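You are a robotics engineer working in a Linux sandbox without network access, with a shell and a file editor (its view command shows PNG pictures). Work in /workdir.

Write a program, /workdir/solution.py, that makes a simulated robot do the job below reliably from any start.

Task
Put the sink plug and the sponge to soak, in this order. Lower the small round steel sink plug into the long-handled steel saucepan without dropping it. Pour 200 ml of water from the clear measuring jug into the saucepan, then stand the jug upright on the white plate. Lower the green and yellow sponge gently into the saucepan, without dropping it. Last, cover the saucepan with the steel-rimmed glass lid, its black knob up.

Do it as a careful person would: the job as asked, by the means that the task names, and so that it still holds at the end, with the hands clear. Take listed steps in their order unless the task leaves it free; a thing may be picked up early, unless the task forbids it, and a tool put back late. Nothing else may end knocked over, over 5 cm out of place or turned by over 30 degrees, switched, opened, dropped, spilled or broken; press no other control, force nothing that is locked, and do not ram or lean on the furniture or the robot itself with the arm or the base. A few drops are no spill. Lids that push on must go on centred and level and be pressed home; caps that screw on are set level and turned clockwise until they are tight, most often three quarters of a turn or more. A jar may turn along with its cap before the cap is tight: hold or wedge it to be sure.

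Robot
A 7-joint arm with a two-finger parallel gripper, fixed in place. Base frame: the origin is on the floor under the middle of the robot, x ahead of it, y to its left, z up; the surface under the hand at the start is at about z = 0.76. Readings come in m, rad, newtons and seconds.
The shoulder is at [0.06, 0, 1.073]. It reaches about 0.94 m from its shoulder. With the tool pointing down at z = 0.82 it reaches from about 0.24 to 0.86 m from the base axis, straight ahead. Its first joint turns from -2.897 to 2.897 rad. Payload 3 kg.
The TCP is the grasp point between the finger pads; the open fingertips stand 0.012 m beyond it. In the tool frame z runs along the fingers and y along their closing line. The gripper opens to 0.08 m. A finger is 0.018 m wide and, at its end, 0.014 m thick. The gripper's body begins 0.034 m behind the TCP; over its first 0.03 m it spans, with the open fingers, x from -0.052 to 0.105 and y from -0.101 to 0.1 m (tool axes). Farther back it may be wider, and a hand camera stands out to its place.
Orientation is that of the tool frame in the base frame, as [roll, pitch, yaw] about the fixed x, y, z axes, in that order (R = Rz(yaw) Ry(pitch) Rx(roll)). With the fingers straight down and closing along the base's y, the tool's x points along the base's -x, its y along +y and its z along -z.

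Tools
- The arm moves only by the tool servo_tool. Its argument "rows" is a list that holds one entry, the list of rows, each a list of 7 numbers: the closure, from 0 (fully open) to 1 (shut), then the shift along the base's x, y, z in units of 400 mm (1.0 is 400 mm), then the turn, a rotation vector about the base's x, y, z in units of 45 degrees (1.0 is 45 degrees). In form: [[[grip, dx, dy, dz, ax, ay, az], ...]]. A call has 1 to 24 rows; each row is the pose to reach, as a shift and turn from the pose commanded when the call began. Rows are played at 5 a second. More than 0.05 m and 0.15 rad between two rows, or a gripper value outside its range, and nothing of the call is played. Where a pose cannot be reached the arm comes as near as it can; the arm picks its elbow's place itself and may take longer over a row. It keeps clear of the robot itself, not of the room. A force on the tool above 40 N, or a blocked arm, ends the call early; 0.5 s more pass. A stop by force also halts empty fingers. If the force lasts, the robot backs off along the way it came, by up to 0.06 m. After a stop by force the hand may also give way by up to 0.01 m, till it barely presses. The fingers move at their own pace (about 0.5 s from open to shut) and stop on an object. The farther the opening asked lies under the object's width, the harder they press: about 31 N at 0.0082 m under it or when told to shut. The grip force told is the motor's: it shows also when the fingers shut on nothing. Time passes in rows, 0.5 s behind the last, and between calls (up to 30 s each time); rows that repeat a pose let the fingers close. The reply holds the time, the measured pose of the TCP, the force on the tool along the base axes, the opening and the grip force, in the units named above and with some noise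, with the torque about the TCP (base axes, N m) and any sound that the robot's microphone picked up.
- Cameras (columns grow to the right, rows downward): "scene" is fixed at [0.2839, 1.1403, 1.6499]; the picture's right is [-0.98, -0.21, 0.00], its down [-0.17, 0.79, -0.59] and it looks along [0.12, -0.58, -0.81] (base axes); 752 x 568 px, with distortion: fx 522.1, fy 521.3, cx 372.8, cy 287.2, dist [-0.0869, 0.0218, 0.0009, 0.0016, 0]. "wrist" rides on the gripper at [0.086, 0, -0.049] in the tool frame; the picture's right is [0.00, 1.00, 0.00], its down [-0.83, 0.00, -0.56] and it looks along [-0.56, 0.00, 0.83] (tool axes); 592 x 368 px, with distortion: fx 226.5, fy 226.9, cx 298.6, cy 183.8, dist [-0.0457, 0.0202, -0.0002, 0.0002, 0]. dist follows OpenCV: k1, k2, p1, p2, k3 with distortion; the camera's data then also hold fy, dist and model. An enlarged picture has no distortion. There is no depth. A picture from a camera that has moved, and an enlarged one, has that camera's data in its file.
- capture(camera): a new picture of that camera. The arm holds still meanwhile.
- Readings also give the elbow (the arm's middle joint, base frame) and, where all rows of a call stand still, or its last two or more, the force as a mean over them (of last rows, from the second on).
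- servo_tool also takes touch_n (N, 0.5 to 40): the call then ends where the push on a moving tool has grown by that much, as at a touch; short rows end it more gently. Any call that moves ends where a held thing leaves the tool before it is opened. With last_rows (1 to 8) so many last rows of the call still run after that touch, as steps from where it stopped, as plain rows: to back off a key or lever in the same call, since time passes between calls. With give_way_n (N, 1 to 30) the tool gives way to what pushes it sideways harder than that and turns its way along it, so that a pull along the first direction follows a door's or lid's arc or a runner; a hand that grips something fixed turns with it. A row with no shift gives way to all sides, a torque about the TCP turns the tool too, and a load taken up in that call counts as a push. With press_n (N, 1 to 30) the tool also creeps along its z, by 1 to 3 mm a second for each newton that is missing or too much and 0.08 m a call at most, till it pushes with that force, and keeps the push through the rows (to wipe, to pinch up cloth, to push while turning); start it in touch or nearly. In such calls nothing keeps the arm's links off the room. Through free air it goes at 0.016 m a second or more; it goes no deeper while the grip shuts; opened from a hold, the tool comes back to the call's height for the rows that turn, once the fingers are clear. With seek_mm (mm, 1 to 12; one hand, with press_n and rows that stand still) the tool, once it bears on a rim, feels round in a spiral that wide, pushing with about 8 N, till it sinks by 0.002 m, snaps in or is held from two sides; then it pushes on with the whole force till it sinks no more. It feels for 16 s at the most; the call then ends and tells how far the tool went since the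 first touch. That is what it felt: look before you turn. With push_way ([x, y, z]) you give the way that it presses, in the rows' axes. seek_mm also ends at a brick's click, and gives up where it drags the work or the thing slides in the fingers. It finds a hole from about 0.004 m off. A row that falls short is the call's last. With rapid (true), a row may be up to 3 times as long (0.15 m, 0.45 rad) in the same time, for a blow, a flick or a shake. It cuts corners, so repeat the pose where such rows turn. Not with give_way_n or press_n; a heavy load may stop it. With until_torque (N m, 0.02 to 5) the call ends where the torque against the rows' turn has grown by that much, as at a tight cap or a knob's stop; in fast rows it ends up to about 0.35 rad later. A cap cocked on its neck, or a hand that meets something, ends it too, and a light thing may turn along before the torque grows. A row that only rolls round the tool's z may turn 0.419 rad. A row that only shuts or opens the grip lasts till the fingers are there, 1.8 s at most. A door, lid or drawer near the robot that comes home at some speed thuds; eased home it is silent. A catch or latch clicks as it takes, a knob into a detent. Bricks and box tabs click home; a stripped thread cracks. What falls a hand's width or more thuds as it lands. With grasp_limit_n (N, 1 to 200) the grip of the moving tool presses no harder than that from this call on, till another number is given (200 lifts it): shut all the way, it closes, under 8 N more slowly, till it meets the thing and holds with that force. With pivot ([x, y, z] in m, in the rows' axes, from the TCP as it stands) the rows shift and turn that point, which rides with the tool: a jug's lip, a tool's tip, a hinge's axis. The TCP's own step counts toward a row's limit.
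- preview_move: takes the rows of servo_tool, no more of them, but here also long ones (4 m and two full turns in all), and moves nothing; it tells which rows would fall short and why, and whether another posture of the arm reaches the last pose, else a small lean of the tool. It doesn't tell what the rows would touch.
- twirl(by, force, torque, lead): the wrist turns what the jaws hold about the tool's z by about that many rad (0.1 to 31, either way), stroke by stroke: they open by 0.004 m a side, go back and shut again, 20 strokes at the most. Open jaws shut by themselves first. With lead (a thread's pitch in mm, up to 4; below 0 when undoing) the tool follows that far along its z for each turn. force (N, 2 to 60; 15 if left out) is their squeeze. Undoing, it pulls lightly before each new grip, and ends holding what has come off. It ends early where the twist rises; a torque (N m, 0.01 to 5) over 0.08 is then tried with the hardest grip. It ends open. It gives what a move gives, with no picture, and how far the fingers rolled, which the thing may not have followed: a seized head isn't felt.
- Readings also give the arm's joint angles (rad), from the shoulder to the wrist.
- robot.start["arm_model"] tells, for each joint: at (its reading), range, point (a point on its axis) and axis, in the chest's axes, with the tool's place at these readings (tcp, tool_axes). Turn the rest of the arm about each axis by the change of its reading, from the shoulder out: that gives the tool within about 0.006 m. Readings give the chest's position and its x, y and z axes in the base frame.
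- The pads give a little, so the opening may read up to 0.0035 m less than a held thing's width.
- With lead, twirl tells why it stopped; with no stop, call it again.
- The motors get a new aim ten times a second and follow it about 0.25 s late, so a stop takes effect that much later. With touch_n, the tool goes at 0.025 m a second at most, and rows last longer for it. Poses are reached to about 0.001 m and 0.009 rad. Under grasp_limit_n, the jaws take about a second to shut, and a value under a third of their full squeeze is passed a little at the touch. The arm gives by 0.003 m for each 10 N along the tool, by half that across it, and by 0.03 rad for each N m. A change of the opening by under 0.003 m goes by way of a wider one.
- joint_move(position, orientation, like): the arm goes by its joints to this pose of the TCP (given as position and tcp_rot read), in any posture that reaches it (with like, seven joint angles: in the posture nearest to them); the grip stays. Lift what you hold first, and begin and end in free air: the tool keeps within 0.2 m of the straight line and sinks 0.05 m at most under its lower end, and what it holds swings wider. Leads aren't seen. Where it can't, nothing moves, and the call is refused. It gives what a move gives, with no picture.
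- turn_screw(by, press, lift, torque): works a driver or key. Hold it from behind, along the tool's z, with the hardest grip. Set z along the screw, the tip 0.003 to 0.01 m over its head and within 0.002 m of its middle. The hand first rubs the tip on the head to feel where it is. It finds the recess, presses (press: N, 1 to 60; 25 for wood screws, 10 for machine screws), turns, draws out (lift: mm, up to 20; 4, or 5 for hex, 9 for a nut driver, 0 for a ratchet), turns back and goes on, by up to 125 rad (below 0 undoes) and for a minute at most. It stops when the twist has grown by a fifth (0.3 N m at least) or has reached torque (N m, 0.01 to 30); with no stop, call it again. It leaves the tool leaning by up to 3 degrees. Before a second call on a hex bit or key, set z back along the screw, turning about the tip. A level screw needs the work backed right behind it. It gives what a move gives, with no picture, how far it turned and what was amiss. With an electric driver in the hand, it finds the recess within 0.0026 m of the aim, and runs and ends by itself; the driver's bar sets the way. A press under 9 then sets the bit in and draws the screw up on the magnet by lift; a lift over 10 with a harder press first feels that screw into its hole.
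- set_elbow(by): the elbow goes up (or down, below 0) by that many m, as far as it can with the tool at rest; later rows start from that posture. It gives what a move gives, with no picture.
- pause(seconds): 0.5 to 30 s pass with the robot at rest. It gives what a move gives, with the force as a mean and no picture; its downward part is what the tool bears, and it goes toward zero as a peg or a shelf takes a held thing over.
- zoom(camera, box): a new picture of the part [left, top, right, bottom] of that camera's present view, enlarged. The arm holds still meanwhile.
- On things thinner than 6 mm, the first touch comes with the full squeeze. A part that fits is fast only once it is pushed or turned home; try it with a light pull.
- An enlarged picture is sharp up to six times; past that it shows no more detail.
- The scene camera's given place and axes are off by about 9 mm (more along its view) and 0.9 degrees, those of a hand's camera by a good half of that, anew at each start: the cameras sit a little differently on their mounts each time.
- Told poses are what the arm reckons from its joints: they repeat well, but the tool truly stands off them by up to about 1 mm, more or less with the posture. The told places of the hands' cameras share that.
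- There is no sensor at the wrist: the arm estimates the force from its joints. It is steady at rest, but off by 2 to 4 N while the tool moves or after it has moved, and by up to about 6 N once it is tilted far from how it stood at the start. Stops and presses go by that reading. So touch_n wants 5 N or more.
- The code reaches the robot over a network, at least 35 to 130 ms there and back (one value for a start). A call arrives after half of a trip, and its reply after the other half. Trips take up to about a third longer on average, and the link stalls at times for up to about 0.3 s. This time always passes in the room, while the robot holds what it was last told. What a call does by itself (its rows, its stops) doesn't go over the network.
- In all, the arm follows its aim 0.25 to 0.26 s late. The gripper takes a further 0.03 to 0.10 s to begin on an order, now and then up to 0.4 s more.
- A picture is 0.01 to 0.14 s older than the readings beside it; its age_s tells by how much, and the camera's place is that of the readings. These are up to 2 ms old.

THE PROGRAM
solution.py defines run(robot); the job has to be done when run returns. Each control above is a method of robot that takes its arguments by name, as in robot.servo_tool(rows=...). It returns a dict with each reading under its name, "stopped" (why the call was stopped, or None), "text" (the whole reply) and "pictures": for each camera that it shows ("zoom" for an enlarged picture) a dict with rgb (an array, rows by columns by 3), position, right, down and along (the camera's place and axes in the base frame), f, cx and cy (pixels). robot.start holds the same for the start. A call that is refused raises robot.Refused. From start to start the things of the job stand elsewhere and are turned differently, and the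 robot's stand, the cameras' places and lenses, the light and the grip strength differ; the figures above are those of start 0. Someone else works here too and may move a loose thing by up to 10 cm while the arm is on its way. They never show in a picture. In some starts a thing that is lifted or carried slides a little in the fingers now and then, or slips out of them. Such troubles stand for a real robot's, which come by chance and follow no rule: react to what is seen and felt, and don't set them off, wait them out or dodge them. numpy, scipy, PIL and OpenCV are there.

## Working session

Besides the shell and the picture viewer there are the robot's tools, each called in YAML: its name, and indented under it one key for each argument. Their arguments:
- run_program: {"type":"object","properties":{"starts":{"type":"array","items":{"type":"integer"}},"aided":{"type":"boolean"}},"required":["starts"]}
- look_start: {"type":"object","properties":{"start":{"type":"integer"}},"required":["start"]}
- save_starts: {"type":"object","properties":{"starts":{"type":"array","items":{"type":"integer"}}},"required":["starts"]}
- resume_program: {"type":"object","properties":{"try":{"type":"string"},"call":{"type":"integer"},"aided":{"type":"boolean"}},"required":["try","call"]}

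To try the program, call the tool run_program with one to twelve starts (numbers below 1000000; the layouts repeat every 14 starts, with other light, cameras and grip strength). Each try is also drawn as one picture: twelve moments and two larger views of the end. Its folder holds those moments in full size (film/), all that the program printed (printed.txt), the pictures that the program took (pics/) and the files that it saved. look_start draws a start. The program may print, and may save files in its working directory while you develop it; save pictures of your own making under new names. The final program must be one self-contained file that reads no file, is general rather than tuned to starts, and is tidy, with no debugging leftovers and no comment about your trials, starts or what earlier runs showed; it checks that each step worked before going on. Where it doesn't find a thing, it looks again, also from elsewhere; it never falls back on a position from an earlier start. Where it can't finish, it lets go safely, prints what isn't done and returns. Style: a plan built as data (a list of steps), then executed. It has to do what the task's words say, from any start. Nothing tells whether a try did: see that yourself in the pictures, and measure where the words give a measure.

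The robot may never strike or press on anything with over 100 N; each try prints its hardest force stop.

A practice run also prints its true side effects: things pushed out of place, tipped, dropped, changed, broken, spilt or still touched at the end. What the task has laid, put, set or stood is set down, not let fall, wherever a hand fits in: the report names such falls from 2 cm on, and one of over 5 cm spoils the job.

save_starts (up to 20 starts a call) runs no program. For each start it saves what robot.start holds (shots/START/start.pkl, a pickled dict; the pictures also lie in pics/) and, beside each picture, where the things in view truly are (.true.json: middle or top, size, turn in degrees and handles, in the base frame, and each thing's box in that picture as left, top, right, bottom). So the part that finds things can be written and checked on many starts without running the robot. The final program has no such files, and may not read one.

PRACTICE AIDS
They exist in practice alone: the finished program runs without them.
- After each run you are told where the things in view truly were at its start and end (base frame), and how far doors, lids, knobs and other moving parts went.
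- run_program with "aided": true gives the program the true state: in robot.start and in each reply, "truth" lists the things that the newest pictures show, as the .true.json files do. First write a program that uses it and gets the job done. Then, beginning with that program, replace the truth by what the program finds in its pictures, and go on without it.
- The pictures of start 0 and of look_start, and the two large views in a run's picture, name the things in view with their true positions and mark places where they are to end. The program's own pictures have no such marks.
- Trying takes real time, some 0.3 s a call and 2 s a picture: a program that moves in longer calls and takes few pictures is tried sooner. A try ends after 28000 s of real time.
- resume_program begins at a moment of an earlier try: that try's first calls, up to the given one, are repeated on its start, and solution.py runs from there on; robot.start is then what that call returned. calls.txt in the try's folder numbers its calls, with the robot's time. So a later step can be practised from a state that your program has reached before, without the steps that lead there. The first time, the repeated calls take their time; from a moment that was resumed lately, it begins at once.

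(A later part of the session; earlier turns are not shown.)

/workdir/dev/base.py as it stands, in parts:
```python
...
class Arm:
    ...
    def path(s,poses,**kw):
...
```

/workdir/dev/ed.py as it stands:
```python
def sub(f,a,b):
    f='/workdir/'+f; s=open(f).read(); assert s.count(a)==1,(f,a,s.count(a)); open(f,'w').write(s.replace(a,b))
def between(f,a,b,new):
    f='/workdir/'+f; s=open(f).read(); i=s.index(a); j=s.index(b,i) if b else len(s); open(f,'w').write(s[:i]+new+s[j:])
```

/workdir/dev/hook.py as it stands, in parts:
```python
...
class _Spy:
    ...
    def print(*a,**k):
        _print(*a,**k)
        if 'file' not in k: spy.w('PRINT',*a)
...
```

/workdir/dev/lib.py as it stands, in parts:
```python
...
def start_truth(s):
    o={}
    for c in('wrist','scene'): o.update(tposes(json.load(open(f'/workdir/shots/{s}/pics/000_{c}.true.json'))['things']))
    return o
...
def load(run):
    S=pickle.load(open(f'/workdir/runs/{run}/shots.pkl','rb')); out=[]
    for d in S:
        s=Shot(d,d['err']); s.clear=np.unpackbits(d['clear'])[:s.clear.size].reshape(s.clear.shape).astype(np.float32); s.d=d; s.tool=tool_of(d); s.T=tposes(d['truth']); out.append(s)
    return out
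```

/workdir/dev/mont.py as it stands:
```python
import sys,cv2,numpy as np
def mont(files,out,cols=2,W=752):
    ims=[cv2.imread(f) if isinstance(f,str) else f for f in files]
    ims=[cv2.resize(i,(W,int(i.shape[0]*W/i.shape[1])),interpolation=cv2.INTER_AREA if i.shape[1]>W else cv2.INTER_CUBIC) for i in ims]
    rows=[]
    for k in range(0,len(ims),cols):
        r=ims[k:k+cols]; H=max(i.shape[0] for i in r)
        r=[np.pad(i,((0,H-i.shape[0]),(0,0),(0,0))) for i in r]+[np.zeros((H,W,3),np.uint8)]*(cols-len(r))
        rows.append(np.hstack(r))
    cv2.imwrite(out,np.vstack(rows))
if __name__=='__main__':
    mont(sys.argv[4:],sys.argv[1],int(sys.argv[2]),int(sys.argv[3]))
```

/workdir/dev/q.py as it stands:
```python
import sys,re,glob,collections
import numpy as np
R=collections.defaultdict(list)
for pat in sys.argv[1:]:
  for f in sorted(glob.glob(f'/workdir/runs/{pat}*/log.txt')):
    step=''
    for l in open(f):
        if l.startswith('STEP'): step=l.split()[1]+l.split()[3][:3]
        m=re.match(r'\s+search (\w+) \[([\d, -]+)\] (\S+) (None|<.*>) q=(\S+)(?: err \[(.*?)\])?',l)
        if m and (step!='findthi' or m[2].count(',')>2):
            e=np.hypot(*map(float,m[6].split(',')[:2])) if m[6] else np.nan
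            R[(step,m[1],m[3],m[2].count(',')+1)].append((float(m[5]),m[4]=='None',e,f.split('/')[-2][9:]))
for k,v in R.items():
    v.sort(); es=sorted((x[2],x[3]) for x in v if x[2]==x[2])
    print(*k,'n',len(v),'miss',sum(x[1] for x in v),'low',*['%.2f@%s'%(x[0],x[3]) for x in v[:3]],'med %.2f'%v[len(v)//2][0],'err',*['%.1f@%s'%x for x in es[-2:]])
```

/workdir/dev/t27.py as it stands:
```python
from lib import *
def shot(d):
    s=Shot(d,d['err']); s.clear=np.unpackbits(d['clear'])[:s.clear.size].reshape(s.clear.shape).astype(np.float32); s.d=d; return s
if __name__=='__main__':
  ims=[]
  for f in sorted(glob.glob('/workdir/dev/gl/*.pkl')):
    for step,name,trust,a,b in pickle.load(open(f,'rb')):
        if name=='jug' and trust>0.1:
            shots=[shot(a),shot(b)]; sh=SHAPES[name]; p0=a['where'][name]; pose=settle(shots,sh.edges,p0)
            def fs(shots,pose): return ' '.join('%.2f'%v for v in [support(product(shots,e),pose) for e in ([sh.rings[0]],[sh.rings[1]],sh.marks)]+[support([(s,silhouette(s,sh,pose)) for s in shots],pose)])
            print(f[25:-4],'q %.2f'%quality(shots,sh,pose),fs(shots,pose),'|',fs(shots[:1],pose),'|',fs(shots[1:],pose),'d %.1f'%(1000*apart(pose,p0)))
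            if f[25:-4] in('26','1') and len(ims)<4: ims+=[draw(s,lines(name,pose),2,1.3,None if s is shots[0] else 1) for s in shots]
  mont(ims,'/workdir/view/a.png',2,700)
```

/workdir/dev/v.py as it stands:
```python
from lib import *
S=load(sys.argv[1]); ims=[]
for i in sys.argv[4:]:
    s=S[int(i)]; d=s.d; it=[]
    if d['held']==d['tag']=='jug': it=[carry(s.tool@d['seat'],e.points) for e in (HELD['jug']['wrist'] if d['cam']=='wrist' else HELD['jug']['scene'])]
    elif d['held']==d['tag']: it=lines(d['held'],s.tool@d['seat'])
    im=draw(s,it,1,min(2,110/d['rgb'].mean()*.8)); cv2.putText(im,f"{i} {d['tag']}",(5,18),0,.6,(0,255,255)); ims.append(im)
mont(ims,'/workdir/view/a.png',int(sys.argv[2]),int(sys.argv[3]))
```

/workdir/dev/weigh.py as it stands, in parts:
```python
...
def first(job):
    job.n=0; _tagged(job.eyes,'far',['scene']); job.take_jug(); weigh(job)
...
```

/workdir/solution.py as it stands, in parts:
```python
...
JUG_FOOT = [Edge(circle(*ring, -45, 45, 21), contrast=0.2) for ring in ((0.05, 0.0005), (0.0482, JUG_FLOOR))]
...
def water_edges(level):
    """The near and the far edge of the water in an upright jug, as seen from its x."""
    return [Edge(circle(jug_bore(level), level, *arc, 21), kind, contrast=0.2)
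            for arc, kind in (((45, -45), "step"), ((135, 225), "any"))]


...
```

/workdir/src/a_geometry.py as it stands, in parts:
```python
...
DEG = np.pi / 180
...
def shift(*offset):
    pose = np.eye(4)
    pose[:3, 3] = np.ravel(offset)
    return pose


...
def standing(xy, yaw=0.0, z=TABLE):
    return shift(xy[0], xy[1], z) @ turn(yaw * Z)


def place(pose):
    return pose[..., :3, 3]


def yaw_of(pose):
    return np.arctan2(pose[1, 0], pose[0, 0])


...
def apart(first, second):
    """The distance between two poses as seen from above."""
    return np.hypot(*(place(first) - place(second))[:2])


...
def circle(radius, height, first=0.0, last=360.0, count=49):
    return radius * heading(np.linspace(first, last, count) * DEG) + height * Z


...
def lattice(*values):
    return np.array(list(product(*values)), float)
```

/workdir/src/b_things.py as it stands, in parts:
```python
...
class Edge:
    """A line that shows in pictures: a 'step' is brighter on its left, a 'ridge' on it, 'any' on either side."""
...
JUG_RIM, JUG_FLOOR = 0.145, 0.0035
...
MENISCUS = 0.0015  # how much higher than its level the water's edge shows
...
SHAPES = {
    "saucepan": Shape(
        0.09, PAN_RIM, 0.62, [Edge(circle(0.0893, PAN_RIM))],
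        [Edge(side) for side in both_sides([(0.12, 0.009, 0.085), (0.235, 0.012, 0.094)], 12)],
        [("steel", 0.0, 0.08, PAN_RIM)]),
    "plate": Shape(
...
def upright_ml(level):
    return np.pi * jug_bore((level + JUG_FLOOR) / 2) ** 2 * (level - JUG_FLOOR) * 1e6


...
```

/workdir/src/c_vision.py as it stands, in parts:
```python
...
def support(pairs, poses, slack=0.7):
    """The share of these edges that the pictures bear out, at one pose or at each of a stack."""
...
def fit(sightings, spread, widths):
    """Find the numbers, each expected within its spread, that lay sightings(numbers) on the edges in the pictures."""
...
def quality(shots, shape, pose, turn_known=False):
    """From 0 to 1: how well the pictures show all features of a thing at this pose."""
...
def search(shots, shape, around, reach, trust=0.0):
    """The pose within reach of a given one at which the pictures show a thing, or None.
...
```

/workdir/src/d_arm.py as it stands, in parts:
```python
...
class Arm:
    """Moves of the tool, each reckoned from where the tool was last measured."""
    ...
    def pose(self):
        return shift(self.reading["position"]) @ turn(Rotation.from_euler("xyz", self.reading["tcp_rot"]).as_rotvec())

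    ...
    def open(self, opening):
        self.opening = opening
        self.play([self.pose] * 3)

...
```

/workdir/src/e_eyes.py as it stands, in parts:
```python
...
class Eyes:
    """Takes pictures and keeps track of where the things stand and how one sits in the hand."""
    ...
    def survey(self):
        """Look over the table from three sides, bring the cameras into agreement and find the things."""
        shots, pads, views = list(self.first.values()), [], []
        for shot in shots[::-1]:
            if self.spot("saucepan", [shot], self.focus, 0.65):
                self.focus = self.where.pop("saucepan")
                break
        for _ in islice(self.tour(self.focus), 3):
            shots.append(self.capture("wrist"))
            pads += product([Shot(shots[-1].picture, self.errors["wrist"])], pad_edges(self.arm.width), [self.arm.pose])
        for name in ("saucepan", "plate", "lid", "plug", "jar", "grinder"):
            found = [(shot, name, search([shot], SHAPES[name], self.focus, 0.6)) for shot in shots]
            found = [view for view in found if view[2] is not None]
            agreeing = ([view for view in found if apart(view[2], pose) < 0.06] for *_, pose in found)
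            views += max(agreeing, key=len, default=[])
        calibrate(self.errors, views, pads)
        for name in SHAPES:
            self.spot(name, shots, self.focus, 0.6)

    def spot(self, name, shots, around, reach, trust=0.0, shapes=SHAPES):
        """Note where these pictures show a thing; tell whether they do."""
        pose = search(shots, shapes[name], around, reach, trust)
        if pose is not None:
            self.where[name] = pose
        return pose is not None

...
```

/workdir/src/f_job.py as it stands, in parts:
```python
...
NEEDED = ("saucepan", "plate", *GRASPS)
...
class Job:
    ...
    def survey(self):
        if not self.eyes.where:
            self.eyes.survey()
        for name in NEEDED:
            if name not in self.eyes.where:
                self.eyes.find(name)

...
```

```bash
cd /workdir && for r in 33 38; do grep -v "^   shot" runs/019_start$r/log.txt | sed 's/ q=\[[^]]*\]//; s/ true yaw.*//; s/, /,/g; s/ yaw [-0-9.]* tilt 0.0//; s/   search //; s/ F=.*//; s/ 0.0 / /' | head -58 | cut -c1-150 | tr '\n' ';' | cut -c1-3300; echo; echo; done; rm -f view/a.png; python dev/v.py 019_start33 3 560 0 1 2 3 4 5
```

```text
STEP find the things [0s];saucepan [1] <[0.3689,0.6337,0.76]> q=0.65 err [-345.9,616.1,-0.5];  #1 joint_move n= t=2.8 p=[0.3058,0.5054,1.198] rot=[3.138,-0.159,-2.021];  #3 joint_move n= t=5.4 p=[0.1831,0.6096,1.1942] rot=[3.141,-0.209,-3.074];  #5 joint_move n= t=10.0 p=[0.49,0.5006,1.1942] rot=[3.138,-0.213,-0.632];saucepan [0] <[0.7123,0.1347,0.76]> q=0.84 err [4.6,-7.4,-0.5];saucepan [1] <[0.3689,0.6337,0.76]> q=0.65 err [-345.9,616.1,-0.5];saucepan [2] None q=0.04 ;saucepan [3] None q=0.22 ;saucepan [4] None q=0.29 ;plate [0] <[0.776,0.4136,0.76]> q=0.97 err [5.0,-3.4,0.0];plate [1] <[0.7666,0.4191,0.76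]> q=0.92 err [-4.4,2.1,0.0];plate [2] <[0.7812,0.4121,0.76]> q=0.97 err [10.2,-4.9,0.0];plate [3] <[0.7846,0.409,0.76]> q=0.96 err [13.6,-8.0,0.0];plate [4] <[0.7732,0.4194,0.76]> q=0.91 err [2.2,2.4,0.0];lid [0] None q=0.16 ;lid [1] None q=0.05 ;lid [2] None q=0.24 ;lid [3] None q=0.23 ;lid [4] None q=0.16 ;plug [0] None q=0.05 ;plug [1] <[0.3882,0.8607,0.76]> q=0.83 err [-173.8,917.7,0.5];plug [2] <[0.5124,0.7497,0.76]> q=0.84 err [-49.6,806.7,0.5];plug [3] <[0.498,0.6065,0.76]> q=0.78 err [-64.0,663.5,0.5];plug [4] <[0.5012,0.7542,0.76]> q=0.89 err [-60.8,811.2,0.5];jar [0] <[0.4761,0.3944,0.76]> q=0.93 err [2.1,-1.6,-63.5];jar [1] <[0.4727,0.3951,0.76]> q=0.93 err [-1.3,-0.9,-63.5];jar [2] <[0.4792,0.3923,0.76]> q=0.89 err [5.2,-3.7,-63.5];jar [3] None q=-0.02 ;jar [4] <[0.4753,0.3979,0.76]> q=0.94 err [1.3,1.9,-63.5];grinder [0] <[0.6342,0.3334,0.76]> q=0.97 ;grinder [1] None q=0.15 ;grinder [2] None q=-0.01 ;grinder [3] <[0.6058,0.465,0.76]> q=0.88 ;grinder [4] <[0.1958,0.1409,0.76]> q=0.75 ;saucepan [0,1,2,3,4] <[0.7074,0.1391,0.76]> q=0.78 err [-0.4,-3.0,-0.5];plate [0,1,2,3,4] <[0.7715,0.4149,0.76]> q=0.96 err [0.5,-2.1,0.0];lid [0,1,2,3,4] None q=0.21 ;plug [0,1,2,3,4] None q=0.09 ;sponge [0,1,2,3,4] <[0.3394,0.2193,0.76]> q=0.89 err [0.4,-1.7,0.0];jug [0,1,2,3,4] <[0.5877,0.2883,0.76]> q=0.68 err [1.4,-2.7,0.5];jar [0,1,2,3,4] <[0.4738,0.3946,0.76]> q=0.93 err [-0.2,-1.4,-63.5];grinder [0,1,2,3,4] None q=0.17 ;survey () -> None {'wrist': [3.2,-1.4,3.7,3.1,2.1,-0.3],'scene': [-7.5,2.0,-11.5,1.8,2.6,8.9]}saucepan err [-0.4,-3.0,-0.5];  #7 joint_move n= t=35.9 p=[0.3065,0.5051,1.198] rot=[3.142,-0.159,-2.023];plug [5,6] None q=0.03 ;plug [5,6] None q=0.03 ;  #10 joint_move n= t=39.2 p=[0.1827,0.6104,1.1939] rot=[-3.138,-0.215,-3.072];plug [7,8] None q=0.08 ;plug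 [7,8] None q=0.08 ;  #13 joint_move n= t=44.7 p=[0.4897,0.4997,1.1942] rot=[3.14,-0.211,-0.628];plug [9,10] None q=0.15 ;plug [9,10] None q=0.15 ;  #16 joint_move n= t=47.9 p=[0.2827,0.5154,1.1748] rot=[3.14,-0.511,0.593];plug [11,12] None q=0.03 ;plug [11,12] None q=0.03 ;PRINT Setback in 'find the things': the plug is not to be seen.;  #19 joint_move n= t=52.7 p=[0.3065,0.5048,1.1975] rot=[-3.136,-0.161,-2.028];


STEP find the things [0s];saucepan [1] <[0.3012,0.6813,0.76]> q=0.64 err [-376.2,626.7,-0.5];  #1 joint_move n= t=2.7 p=[0.2533,0.5469,1.1972] rot=[-3.138,-0.164,-1.914];  #3 joint_move n= t=5.2 p=[0.1193,0.6358,1.1934] rot=[-3.14,-0.211,-2.958];  #5 joint_move n= t=9.8 p=[0.437,0.562,1.1935] rot=[3.14,-0.209,-0.511];saucepan [0] None q=0.06 ;saucepan [1] <[0.3012,0.6813,0.76]> q=0.64 err [-376.2,626.7,-0.5];saucepan [2] None q=0.14 ;saucepan [3] <[0.6032,0.4858,0.76]> q=0.65 err [-151.6,447.3,-0.5];saucepan [4] None q=0.30 ;plate [0] <[0.7033,0.4758,0.76]> q=0.97 err [1.3,4.8,0.0];plate [1] <[0.673,0.4709,0.76]> q=0.96 err [-29.0,-0.1,0.0];plate [2] <[0.6993,0.4699,0.76]> q=0.96 err [-2.7,-1.1,0.0];plate [3] <[0.704,0.4737,0.76]> q=0.90 err [2.0,2.7,0.0];plate [4] <[0.7018,0.4654,0.76]> q=0.88 err [-0.2,-5.6,0.0];lid [0] None q=0.02 ;lid [1] None q=0.07 ;lid [2] None q=0.05 ;lid [3] None q=0.16 ;lid [4] None q=0.03 ;plug [0] <[0.6758,0.8413,0.76]> q=0.76 err [152.8,859.3,0.5];plug [1] <[0.3208,0.8966,0.76]> q=0.87 err [-202.2,914.6,0.5];plug [2] <[0.6492,0.8099,0.76]> q=0.91 err [126.2,827.9,0.5];plug [3] <[0.4573,0.6536,0.76]> q=0.77 err [-65.7,671.6,0.5];plug [4] <[0.4624,0.7799,0.76]> q=0.92 err [-60.6,797.9,0.5];jar [0] <[0.4387,0.4372,0.76]> q=0.89 err [0.7,5.2,-63.5];jar [1] <[0.4031,0.4365,0.76]> q=0.93 err [-34.9,4.5,-63.5];jar [2] <[0.4342,0.4313,0.76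]> q=0.89 err [-3.8,-0.7,-63.5];jar [3] None q=-0.01 ;jar [4] <[0.4379,0.4267,0.76]> q=0.95 err [-0.1,-5.3,-63.5];grinder [0] <[0.5645,0.4139,0.76]> q=0.97 ;grinder [1] None q=0.11 ;grinder [2] <[0.5743,0.4668,0.76]> q=0.70 ;grinder [3] <[0.5304,0.5171,0.76]> q=0.85 ;grinder [4] <[0.1805,0.1572,0.76]> q=0.73 ;saucepan [0,1,2,3,4] None q=0.18 ;plate [0,1,2,3,4] <[0.7025,0.4703,0.76]> q=0.96 err [0.5,-0.7,0.0];lid [0,1,2,3,4] None q=0.06 ;plug [0,1,2,3,4] None q=0.13 ;sponge [0,1,2,3,4] <[0.2939,0.2291,0.76]> q=0.89 err [0.9,0.1,0.0];jug [0,1,2,3,4] <[0.519,0.3005,0.76]> q=0.69 err [0.3,-1.1,0.5];jar [0,1,2,3,4] <[0.4386,0.4315,0.76]> q=0.92 err [0.6,-0.5,-63.5];grinder [0,1,2,3,4] None q=0.22 ;survey () -> None {'wrist': [-3.9,-0.7,3.1,-1.7,-1.3,-1.8],'scene': [-8.0,2.7,-15.1,-18.2,7.7,-8.9]}plate err [0.5,-0.7,0.0];  #7 joint_move n= t=37.3 p=[0.2528,0.5467,1.1978] rot=[3.14,-0.157,-1.913];saucepan [5,6] None q=0.13 ;saucepan [5,6] None q=0.13 ;  #10 joint_move n= t=41.4 p=[0.1191,0.6361,1.1941] rot=[-3.138,-0.213,-2.962];saucepan [7,8] None q=0.19 ;saucepan [7,8] None q=0.19 ;  #13 joint_move n= t=47.1 p=[0.4364,0.5626,1.1942] rot=[3.138,-0.211,-0.515];saucepan [9,10] None q=0.25 ;saucepan [9,10] <[0.7603,0.435,0.76]> q=0.62 err [102.3,356.5,-0.5];  #16 joint_move n= t=51.4 p=[0.2527,0.5466,1.1984] rot=[-3.138,-0.161,-1.913];plug [11,12] None q=0.07 ;plug [11,12] None q=0.07 ;  #19 joint_move n= t=54.7 p=[0.1197,0.6363,1.194] rot=[-3.142,-0.215,-2.955];plug [13,14] None q=0.11 ;
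```

View /workdir/view/a.png

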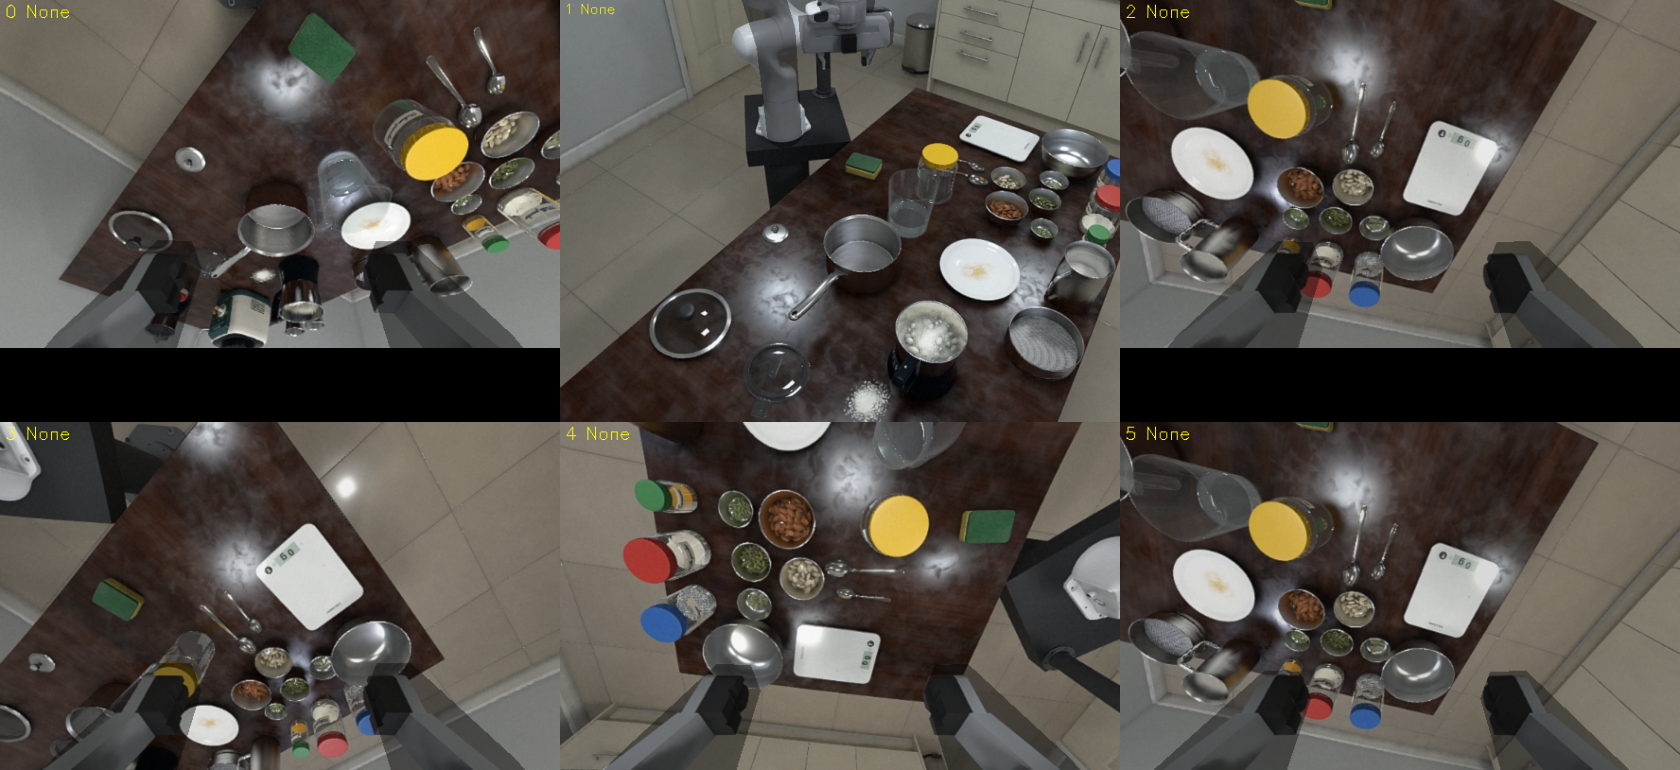

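save_starts:
  starts: [33,38,41,42,43,44,45,46,47,48,49,50,51,52,53,54,55,56,57,58]

```text
shots/33: start.pkl, pics/000_scene.true.json, pics/000_wrist.true.json
shots/38: start.pkl, pics/000_scene.true.json, pics/000_wrist.true.json
shots/41: start.pkl, pics/000_scene.true.json, pics/000_wrist.true.json
shots/42: start.pkl, pics/000_scene.true.json, pics/000_wrist.true.json
shots/43: start.pkl, pics/000_scene.true.json, pics/000_wrist.true.json
shots/44: start.pkl, pics/000_scene.true.json, pics/000_wrist.true.json
shots/45: start.pkl, pics/000_scene.true.json, pics/000_wrist.true.json
shots/46: start.pkl, pics/000_scene.true.json, pics/000_wrist.true.json
shots/47: start.pkl, pics/000_scene.true.json, pics/000_wrist.true.json
shots/48: start.pkl, pics/000_scene.true.json, pics/000_wrist.true.json
shots/49: start.pkl, pics/000_scene.true.json, pics/000_wrist.true.json
shots/50: start.pkl, pics/000_scene.true.json, pics/000_wrist.true.json
shots/51: start.pkl, pics/000_scene.true.json, pics/000_wrist.true.json
shots/52: start.pkl, pics/000_scene.true.json, pics/000_wrist.true.json
shots/53: start.pkl, pics/000_scene.true.json, pics/000_wrist.true.json
shots/54: start.pkl, pics/000_scene.true.json, pics/000_wrist.true.json
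shots/55: start.pkl, pics/000_scene.true.json, pics/000_wrist.true.json
shots/56: start.pkl, pics/000_scene.true.json, pics/000_wrist.true.json
shots/57: start.pkl, pics/000_scene.true.json, pics/000_wrist.true.json
shots/58: start.pkl, pics/000_scene.true.json, pics/000_wrist.true.json
```

save_starts:
  starts: [59,60,61,62,63,64,65,66,67,68,69,70,71,72,73,74,75,76,77,78]

```text
shots/59: start.pkl, pics/000_scene.true.json, pics/000_wrist.true.json
shots/60: start.pkl, pics/000_scene.true.json, pics/000_wrist.true.json
shots/61: start.pkl, pics/000_scene.true.json, pics/000_wrist.true.json
shots/62: start.pkl, pics/000_scene.true.json, pics/000_wrist.true.json
shots/63: start.pkl, pics/000_scene.true.json, pics/000_wrist.true.json
shots/64: start.pkl, pics/000_scene.true.json, pics/000_wrist.true.json
shots/65: start.pkl, pics/000_scene.true.json, pics/000_wrist.true.json
shots/66: start.pkl, pics/000_scene.true.json, pics/000_wrist.true.json
shots/67: start.pkl, pics/000_scene.true.json, pics/000_wrist.true.json
shots/68: start.pkl, pics/000_scene.true.json, pics/000_wrist.true.json
shots/69: start.pkl, pics/000_scene.true.json, pics/000_wrist.true.json
shots/70: start.pkl, pics/000_scene.true.json, pics/000_wrist.true.json
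shots/71: start.pkl, pics/000_scene.true.json, pics/000_wrist.true.json
shots/72: start.pkl, pics/000_scene.true.json, pics/000_wrist.true.json
shots/73: start.pkl, pics/000_scene.true.json, pics/000_wrist.true.json
shots/74: start.pkl, pics/000_scene.true.json, pics/000_wrist.true.json
shots/75: start.pkl, pics/000_scene.true.json, pics/000_wrist.true.json
shots/76: start.pkl, pics/000_scene.true.json, pics/000_wrist.true.json
shots/77: start.pkl, pics/000_scene.true.json, pics/000_wrist.true.json
shots/78: start.pkl, pics/000_scene.true.json, pics/000_wrist.true.json
```

save_starts:
  starts: [79,80,81,82,83,84,85,86,87,88,89,90,91,92,93,94,95,96,97,98]

```text
shots/79: start.pkl, pics/000_scene.true.json, pics/000_wrist.true.json
shots/80: start.pkl, pics/000_scene.true.json, pics/000_wrist.true.json
shots/81: start.pkl, pics/000_scene.true.json, pics/000_wrist.true.json
shots/82: start.pkl, pics/000_scene.true.json, pics/000_wrist.true.json
shots/83: start.pkl, pics/000_scene.true.json, pics/000_wrist.true.json
shots/84: start.pkl, pics/000_scene.true.json, pics/000_wrist.true.json
shots/85: start.pkl, pics/000_scene.true.json, pics/000_wrist.true.json
shots/86: start.pkl, pics/000_scene.true.json, pics/000_wrist.true.json
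shots/87: start.pkl, pics/000_scene.true.json, pics/000_wrist.true.json
shots/88: start.pkl, pics/000_scene.true.json, pics/000_wrist.true.json
shots/89: start.pkl, pics/000_scene.true.json, pics/000_wrist.true.json
shots/90: start.pkl, pics/000_scene.true.json, pics/000_wrist.true.json
shots/91: start.pkl, pics/000_scene.true.json, pics/000_wrist.true.json
shots/92: start.pkl, pics/000_scene.true.json, pics/000_wrist.true.json
shots/93: start.pkl, pics/000_scene.true.json, pics/000_wrist.true.json
shots/94: start.pkl, pics/000_scene.true.json, pics/000_wrist.true.json
shots/95: start.pkl, pics/000_scene.true.json, pics/000_wrist.true.json
shots/96: start.pkl, pics/000_scene.true.json, pics/000_wrist.true.json
shots/97: start.pkl, pics/000_scene.true.json, pics/000_wrist.true.json
shots/98: start.pkl, pics/000_scene.true.json, pics/000_wrist.true.json
```

```bash
cd /workdir/dev && cat > t29.py <<'EOF'
from lib import *
import os
from multiprocessing import Pool
cv2.setNumThreads(1)
class R: pass
def eyes_of(s):
    r=R(); r.start=pickle.load(open(f'/workdir/shots/{s}/start.pkl','rb')); return Eyes(r,Arm(r))
def one(s):
    e=eyes_of(s); T=start_truth(s); sh=SHAPES['saucepan']; out=[]; bad=False
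    for cam in('scene','wrist'):
        shot=e.first[cam]; p=search([shot],sh,e.focus,0.65)
        from dataclasses import replace
        t=search([shot],replace(sh,sure=-1),T['saucepan'],0.05)
        ok=p is not None and apart(p,T['saucepan'])<0.06
        bad|=(not ok) and (cam=='scene' or p is not None)
        out.append(f"{cam[0]} {'ok' if ok else '--' if p is None else 'XX'} {0 if p is None else quality([shot],sh,p):.2f}"+('' if t is None else f" true {quality([shot],sh,t):.2f} r{support(product([shot],sh.rings),t):.2f} m{support(product([shot],sh.marks),t):.2f} dy{(yaw_of(t)-yaw_of(T['saucepan']))/DEG:.0f}"))
        bad|= cam=='scene' and t is not None and quality([shot],sh,t)<0.7
    return s,bad,out,[apart(e.focus,T[n]) if n in T else np.nan for n in NEEDED],place(np.linalg.inv(T['saucepan'])@e.focus)[:2],place(np.linalg.inv(T['saucepan'])@e.arm.pose)[:2]
if __name__=='__main__':
    S=sorted(int(d) for d in os.listdir('/workdir/shots') if os.path.exists(f'/workdir/shots/{d}/start.pkl'))
    res=Pool(2).map(one,S)
    for s,bad,out,*_ in res:
        if bad: print(s,s%14,*out)
    print(len(res),NEEDED,np.nanmax([r[3] for r in res],0))
    print(*[f'{r[0]}:{r[4]}{r[5]}' for r in res[:16]],sep='\n')
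EOF
time python t29.py
```

```text
15 1 s ok 0.94 true 0.94 r0.93 m0.96 dy-0 w XX 0.66 true 0.66 r0.52 m0.96 dy-1
33 5 s XX 0.65 true 0.63 r0.89 m0.49 dy0 w ok 0.84 true 0.84 r0.80 m0.97 dy-0
38 10 s XX 0.64 true 0.61 r0.88 m0.46 dy-0 w ok 0.88 true 0.88 r0.91 m0.86 dy-0
56 0 s ok 0.87 true 0.87 r0.82 m0.96 dy-0 w XX 0.64 true 0.78 r0.85 m0.93 dy-0
69 13 s ok 0.69 true 0.69 r0.57 m0.97 dy-1 w ok 0.88 true 0.88 r0.84 m0.95 dy-2
71 1 s ok 0.65 true 0.65 r0.50 m0.97 dy2 w ok 0.71 true 0.71 r0.65 m0.96 dy-1
79 9 s ok 0.75 true 0.75 r0.65 m0.95 dy1 w XX 0.64 true 0.49 r0.37 m0.76 dy99
94 10 s ok 0.89 true 0.89 r0.86 m0.95 dy0 w XX 0.62 true 0.62 r0.46 m0.96 dy-0
96 12 s ok 0.68 true 0.69 r0.55 m0.97 dy-1 w ok 0.92 true 0.92 r0.93 m0.91 dy-1
80 ('saucepan', 'plate', 'plug', 'jug', 'sponge', 'lid') [0.29 0.57 0.29 0.43 0.44 0.53]
0:[ 0.02 -0.09][-0.11 -0.17]
1:[-0.17 -0.13][-0.33 -0.14]
2:[-0.05 -0.27][-0.17 -0.06]
3:[-0.12 -0.13][-0.09 -0.23]
4:[-0.03 -0.1 ][-0.1  -0.16]
5:[ 0.12 -0.26][-0.12 -0.29]
6:[-0.01 -0.12][-0.05 -0.44]
7:[ 0.11 -0.19][-0.17 -0.11]
8:[ 0.07 -0.14][-0.03 -0.2 ]
9:[-0.03 -0.22][ 0.06 -0.4 ]
10:[-0.07 -0.15][-0.   -0.22]
11:[-0.07 -0.11][ 0.01 -0.42]
12:[-0.09 -0.13][ 0.03 -0.27]
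13:[-0.2  -0.08][-0.51 -0.19]
14:[-0.03 -0.19][-0.24 -0.18]
15:[ 0.08 -0.16][-0.08 -0.3 ]
real	0m46.345s
user	1m25.483s
sys	0m4.656s
```

```bash
cd /workdir/dev && python - <<'EOF'
from ed import *
sub('src/e_eyes.py','''        for shot in shots[::-1]:
            if self.spot("saucepan", [shot], self.focus, 0.65):
                self.focus = self.where.pop("saucepan")
                break
''','''        if "saucepan" in self.where or any(self.spot("saucepan", [shot], self.focus, 0.4) for shot in shots[::-1]):
            self.focus = self.where["saucepan"]
        self.where.clear()
''')
sub('src/f_job.py','''        if not self.eyes.where:
            self.eyes.survey()
''','''        self.eyes.survey()
''')
EOF
cd ..; python dev/q.py 019_start{20,27,29,32,34,35,36,37,39,40} | grep -v findthi; for r in 20 27 29 32 34 35 36 37 39 40; do echo -n "$r: "; grep -E "^(sight_held|read_tilt|MOVED|PRINT The)" runs/019_start$r/log.txt | sed -E 's/sight_held.*None ([0-9.]+).*tilt ([0-9.]+)> grip.*tilt ([0-9]+) .*/\2|\3(\1)/; s/read_tilt \(\) -> [0-9.]+ ([0-9.]+) deg ([0-9]+).*/=\1:\2/; s/PRINT The jug holds about//; s/, /,/g' | tr '\n' ' '; echo; done
```

```text
lowerplu plug 0.05 2 n 13 miss 0 low 0.88@20 0.88@36 0.90@27 med 0.93 err 1.5@34 1.8@34
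lowerplu plug 0.15 2 n 12 miss 0 low 0.81@34 0.82@40 0.84@27 med 0.91 err 1.5@34 18.0@34
lowerplu saucepan 0.05 2 n 10 miss 0 low 0.76@32 0.82@20 0.83@29 med 0.87 err 1.9@27 1.9@36
lowerplu saucepan 0.15 2 n 10 miss 0 low 0.67@27 0.68@35 0.69@36 med 0.76 err 2.0@36 3.5@27
lowerplu plugPLACED 0.05 1 n 10 miss 0 low 0.78@27 0.79@36 0.83@39 med 0.84 err 1.6@20 1.8@36
readjug jug 0.05 2 n 10 miss 0 low 0.68@32 0.69@20 0.71@29 med 0.73 err 1.5@36 1.7@20
pourml jug 0.05 2 n 10 miss 0 low 0.67@32 0.67@34 0.69@20 med 0.72 err 1.3@37 1.7@20
pourml jug 0.15 2 n 10 miss 0 low 0.53@27 0.55@29 0.58@20 med 0.67 err 3.0@27 3.1@20
pourml saucepan 0.05 2 n 10 miss 0 low 0.58@34 0.60@35 0.60@32 med 0.66 err 2.0@20 2.1@32
pourml saucepan 0.15 2 n 10 miss 0 low 0.61@32 0.61@34 0.76@35 med 0.82 err 2.2@39 2.6@20
standjug plate 0.05 2 n 10 miss 0 low 0.82@40 0.84@34 0.86@35 med 0.88 err 1.2@36 1.5@20
standjug plate 0.15 2 n 10 miss 0 low 0.88@32 0.89@40 0.90@29 med 0.92 err 1.3@36 1.4@20
standjug jugPLACED 0.05 1 n 10 miss 0 low 0.61@32 0.61@36 0.63@34 med 0.64 err 1.5@34 2.2@20
lowerspo sponge 0.05 2 n 10 miss 0 low 0.78@40 0.87@32 0.87@36 med 0.89 err 1.1@20 2.3@36
lowerspo sponge 0.15 2 n 10 miss 0 low 0.57@40 0.69@32 0.71@36 med 0.88 err 1.0@39 2.0@36
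lowerspo saucepan 0.05 2 n 10 miss 0 low 0.86@32 0.90@36 0.92@37 med 0.94 err 1.5@39 1.7@36
lowerspo saucepan 0.15 2 n 10 miss 0 low 0.59@39 0.74@40 0.77@29 med 0.82 err 2.6@39 2.8@27
lowerspo spongePLACED 0.05 1 n 10 miss 0 low 0.92@34 0.92@36 0.92@37 med 0.93 err 6.8@36 6.9@37
coversau lid 0.05 2 n 10 miss 0 low 0.77@36 0.90@40 0.90@29 med 0.95 err 1.2@37 1.8@20
coversau lid 0.15 2 n 10 miss 0 low 0.70@36 0.73@34 0.78@40 med 0.84 err 1.3@27 1.8@20
coversau saucepan 0.05 2 n 10 miss 0 low 0.60@32 0.65@34 0.67@20 med 0.70 err 1.6@36 1.6@39
coversau saucepan 0.15 2 n 10 miss 0 low 0.50@34 0.56@32 0.58@20 med 0.60 err 2.2@36 2.4@39
coversau lidPLACED 0.05 1 n 10 miss 0 low 0.58@34 0.60@37 0.60@39 med 0.69 err 1.8@36 2.4@39
20:  297 ml. 2.2|2(0.79) 54.3|54(0.73) 69.2|69(0.53) =69.3:156 72.5|72(0.58) =72.0:113 73.4|73(0.59) =72.8:102 73.7|73(0.60) =73.4:95 0.3|0(0.67) 0.6|0(0.76) 
27:  304 ml. 1.1|2(0.65) 55.8|55(0.67) 70.3|70(0.67) =70.5:136 71.9|72(0.67) =72.1:112 72.7|72(0.65) =73.0:100 1.0|1(0.73) 0.2|0(0.77) 
29: MOVED plug [0.259,0.393,0.773] -33.0 -> [0.317,0.437,0.773] -30.0 0  295 ml. 0.9|1(0.68) 54.4|55(0.67) 69.5|70(0.59) =69.9:145 72.1|72(0.62) =72.1:112 72.6|73(0.62) =72.8:103 72.8|73(0.63) =73.1:98 0.8|1(0.74) 0.8|0(0.70) 
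32:  295 ml. 4.6|5(0.56) 54.7|54(0.61) 70.2|69(0.59) =71.2:126 70.8|71(0.68) =71.6:120 71.9|72(0.56) =71.9:114 73.3|73(0.55) =73.7:90 0.7|0(0.66) 0.4|0(0.73) 
34: MOVED plug [0.232,0.488,0.773] -80.0 -> [0.218,0.47,0.774] -81.0 0 MOVED plug [0.218,0.47,0.774] -81.0 -> [0.209,0.459,0.773] -78.0 0 MOVED plug [0.209,0.459,0.773] -78.0 -> [0.181,0.423,0.773] -76.0 0  300 ml. 0.8|1(0.81) 55.0|56(0.67) 71.6|71(0.56) =71.7:119 72.8|72(0.58) =72.9:101 2.5|1(0.54) 0.5|0(0.76) 
35:  295 ml. 2.5|2(0.73) 54.2|54(0.69) 69.0|69(0.71) =69.3:156 72.5|72(0.73) =72.4:109 73.3|73(0.77) =73.4:94 0.8|0(0.65) 0.4|0(0.73) 
36:  310 ml. 3.2|3(0.69) 54.0|54(0.69) 68.2|68(0.86) =68.7:166 70.9|71(0.84) =71.2:125 72.0|72(0.88) =72.1:113 0.7|1(0.61) 0.8|0(0.76) 
37:  297 ml. 1.0|0(0.67) 54.9|54(0.65) 69.3|69(0.68) =70.0:143 72.2|72(0.69) =72.5:107 72.7|73(0.66) =73.0:100 0.4|0(0.69) 0.3|0(0.73) 
39:  302 ml. 1.0|1(0.69) 55.0|55(0.72) 69.5|69(0.70) =69.9:146 71.8|72(0.70) =72.1:112 72.1|72(0.72) =72.6:105 0.6|1(0.65) 0.3|0(0.75) 
40:  297 ml. 1.4|1(0.67) 54.6|54(0.50) 69.1|69(0.58) =69.5:152 71.9|72(0.66) =72.0:113 72.8|73(0.74) =73.0:99 0.5|0(0.73) 0.5|0(0.71) 
```

```bash
cd /workdir/dev && cat > t30.py <<'EOF'
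from lib import *
import re,os
f='/workdir/dev/gauges.pkl'
K=pickle.load(open(f,'rb')) if os.path.exists(f) else {r:L[1:3] for r,L in pickle.load(open('/workdir/dev/levels.pkl','rb')).items()}
n=len(K)
for run in sorted(glob.glob('/workdir/runs/0*')):
    r=run.split('/')[-1]
    if r<'016' or r in K or not os.path.exists(run+'/log.txt'): continue
    m=re.search(r'((?:   shot \d+ \w+ None\n)+)PRINT The jug',open(run+'/log.txt').read())
    if m: S=pickle.load(open(run+'/shots.pkl','rb')); K[r]=[S[int(i)] for i in re.findall(r'\d+',m[1])]
if len(K)>n: pickle.dump(K,open(f,'wb'))
from t27 import shot
def rl(shot,jug,span=45,refine=True,slack=0.0,widths=(3,2)):
    x,y,_=shot.picture["position"]-place(jug)
    facing=standing(place(jug),np.arctan2(y,x),jug[2,3])
    FOOT=[Edge(circle(*ring,-span,span,21),contrast=.2) for ring in((0.05,0.0005),(0.0482,JUG_FLOOR))]
    poses=np.array([facing@shift(*o,0) for o in lattice(*[np.arange(-0.003,0.003,0.0002)]*2)])
    feet=support(product([shot],FOOT),poses,slack); pose=poses[feet.argmax()]
    levels=np.arange(0.03,0.06,0.0002)
    top=water_edges
    tops=[support(product([shot],top(l)),pose,slack) for l in levels]; l=levels[np.argmax(tops)]
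    if refine:
        n=fit(lambda n:product([shot],FOOT+top(l+n[2]),[pose@shift(n[0],n[1],0)]),np.full(3,0.005),widths); l+=n[2]
    return upright_ml(l-MENISCUS),min(feet.max(),max(tops))
if __name__=='__main__':
  SS={r:shot(L[0]) for r,L in K.items()}
  print(*[r[9:].rjust(3) for r in SS])
  for kw in (dict(refine=False),dict(),dict(span=55),dict(span=35),dict(widths=(2,)),dict(refine=False,slack=0.7)):
    R=np.array([rl(s,s.d['where']['jug'],**kw) for s in SS.values()])
    print(*['%3.0f'%v for v in R[:,0]-300],kw,'%.1f±%.1f min q %.2f'%(R[:,0].mean(),R[:,0].std(),R[:,1].min()))
EOF
python t30.py
```

```text
  0   4   1   2   3   5   6   7   8   9  10  11  12  13  20  21  22  23  24  25  26  27  28  30  31  20  27  29  32  34  35  36  37  39  40
  0  -5   0   7  -1   2   0  -3  -1  -1  -1   2  -3   2  -1   2  -3   2  -1   0   0   0   2  -1  -3  -3   4  -5  -5   0  -5  10  -3   2  -3 {'refine': False} 299.6±3.1 min q 0.52
 -1  -4   0   2  -3   1  -0  -2  -1  -3  -2   3  -2   0  -1   1   1   4   1   1  -2   1   1   1  -2  -2   1  -6  -5   1  -3   3  -1   2  -4 {} 299.5±2.3 min q 0.52
 -0  -4   1   3  -2   1  -0  -1  -1  -2  -1   3  -2   1  -0   1   2   4   1   1  -2   1   2   1  -1  -1   1  -6  -5   1  -2   3  -0   2  -4 {'span': 55} 299.8±2.3 min q 0.51
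 -1  -4  -0   2  -3   1  -1  -2  -1  -3  -2   2  -3  -0  -1   1   1   3   0   1  -2   0   1   1  -2  -2   1  -6  -5   1  -3   3  -1   1  -4 {'span': 35} 299.2±2.2 min q 0.55
 -1  -4   0   3  -3   1  -0  -2  -1  -2  -2   3  -2   0  -0   1   1   4   1   1  -2   1   1   1  -2  -2   1  -6  -5   1  -3   4  -1   2  -4 {'widths': (2,)} 299.6±2.4 min q 0.52
 10  -6   5  28   7  20  26   7   5   8   4  12   0   7   5  12  17  13  15  10   4  12  10   8  -5   5   8  -5  -6   8   5  15   8  10  -1 {'refine': False, 'slack': 0.7} 308.0±7.7 min q 0.58
```

```bash
cd /workdir/dev && python - <<'EOF'
from ed import *
between('src/c_vision.py','    feet = support(','def calibrate','''    feet = support(product([shot], JUG_FOOT), poses, 0.0)
    pose, levels = poses[feet.argmax()], np.arange(0.02, 0.125, 0.0002)
    tops = [support(product([shot], water_edges(level)), pose, 0.0) for level in levels]
    if min(feet.max(), max(tops)) < 0.42:
        return None
    level = levels[np.argmax(tops)]
    *_, rise = fit(lambda by: product([shot], JUG_FOOT + water_edges(level + by[2]), [pose @ shift(*by[:2], 0)]),
                   np.full(3, 0.005), (3, 2))
    return upright_ml(level + rise - MENISCUS)


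''')
EOF
cat > seat.py <<'EOF'
import sys,re,glob,numpy as np
for pat in sys.argv[1:]:
  for f in sorted(glob.glob(f'/workdir/runs/{pat}*/log.txt')):
    t=open(f).read(); o=[]
    for n in('plug','jug','sponge','lid'):
        v=np.array([list(map(float,m.split(','))) for m in re.findall(rf'SEAT {n} \[(.*?)\]',t)])
        if len(v): o.append(f'{n} {np.linalg.norm(v,axis=1).max():.1f}')
    print(f.split('/')[-2],*o,*re.findall(r'MOVED (\w+ ?\w*)',t)[:1],*re.findall(r'(?:sound|heard)[^\n]*',t)[:3],re.findall(r'holds about (\d+)',t),re.findall(r'Poured about (\d+)',t),re.findall(r'tilt (\d+) \[\d+s\]\n(?:.*\n){1,3}read_tilt',t)[-1:])
EOF
python seat.py 019; cd ..; cat src/*.py dev/hook.py > solution.py; python -c "import solution"
```

```text
019_start20 plug 1.2 jug 2.4 sponge 1.9 lid 2.3 ['297'] ['203'] ['73']
019_start27 plug 0.6 jug 3.5 sponge 2.7 lid 1.0 ['304'] ['203'] ['72']
019_start29 plug 1.4 jug 1.5 sponge 2.7 lid 2.2 plug  ['295'] ['197'] ['73']
019_start32 plug 0.5 jug 5.5 sponge 2.2 lid 1.0 ['295'] ['206'] ['73']
019_start33 [] [] []
019_start34 plug 1.8 jug 5.3 sponge 1.4 lid 1.7 plug  ['300'] ['200'] ['72']
019_start35 plug 0.9 jug 4.0 sponge 1.3 lid 1.4 ['295'] ['201'] ['73']
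019_start36 plug 1.0 jug 3.0 sponge 2.5 lid 1.0 ['310'] ['197'] ['72']
019_start37 plug 0.5 jug 1.8 sponge 2.5 lid 0.9 ['297'] ['197'] ['73']
019_start38 [] [] []
019_start39 plug 1.1 jug 1.5 sponge 2.0 lid 0.8 ['302'] ['197'] ['72']
019_start40 plug 1.2 jug 1.3 sponge 1.6 lid 1.5 ['297'] ['198'] ['73']
```

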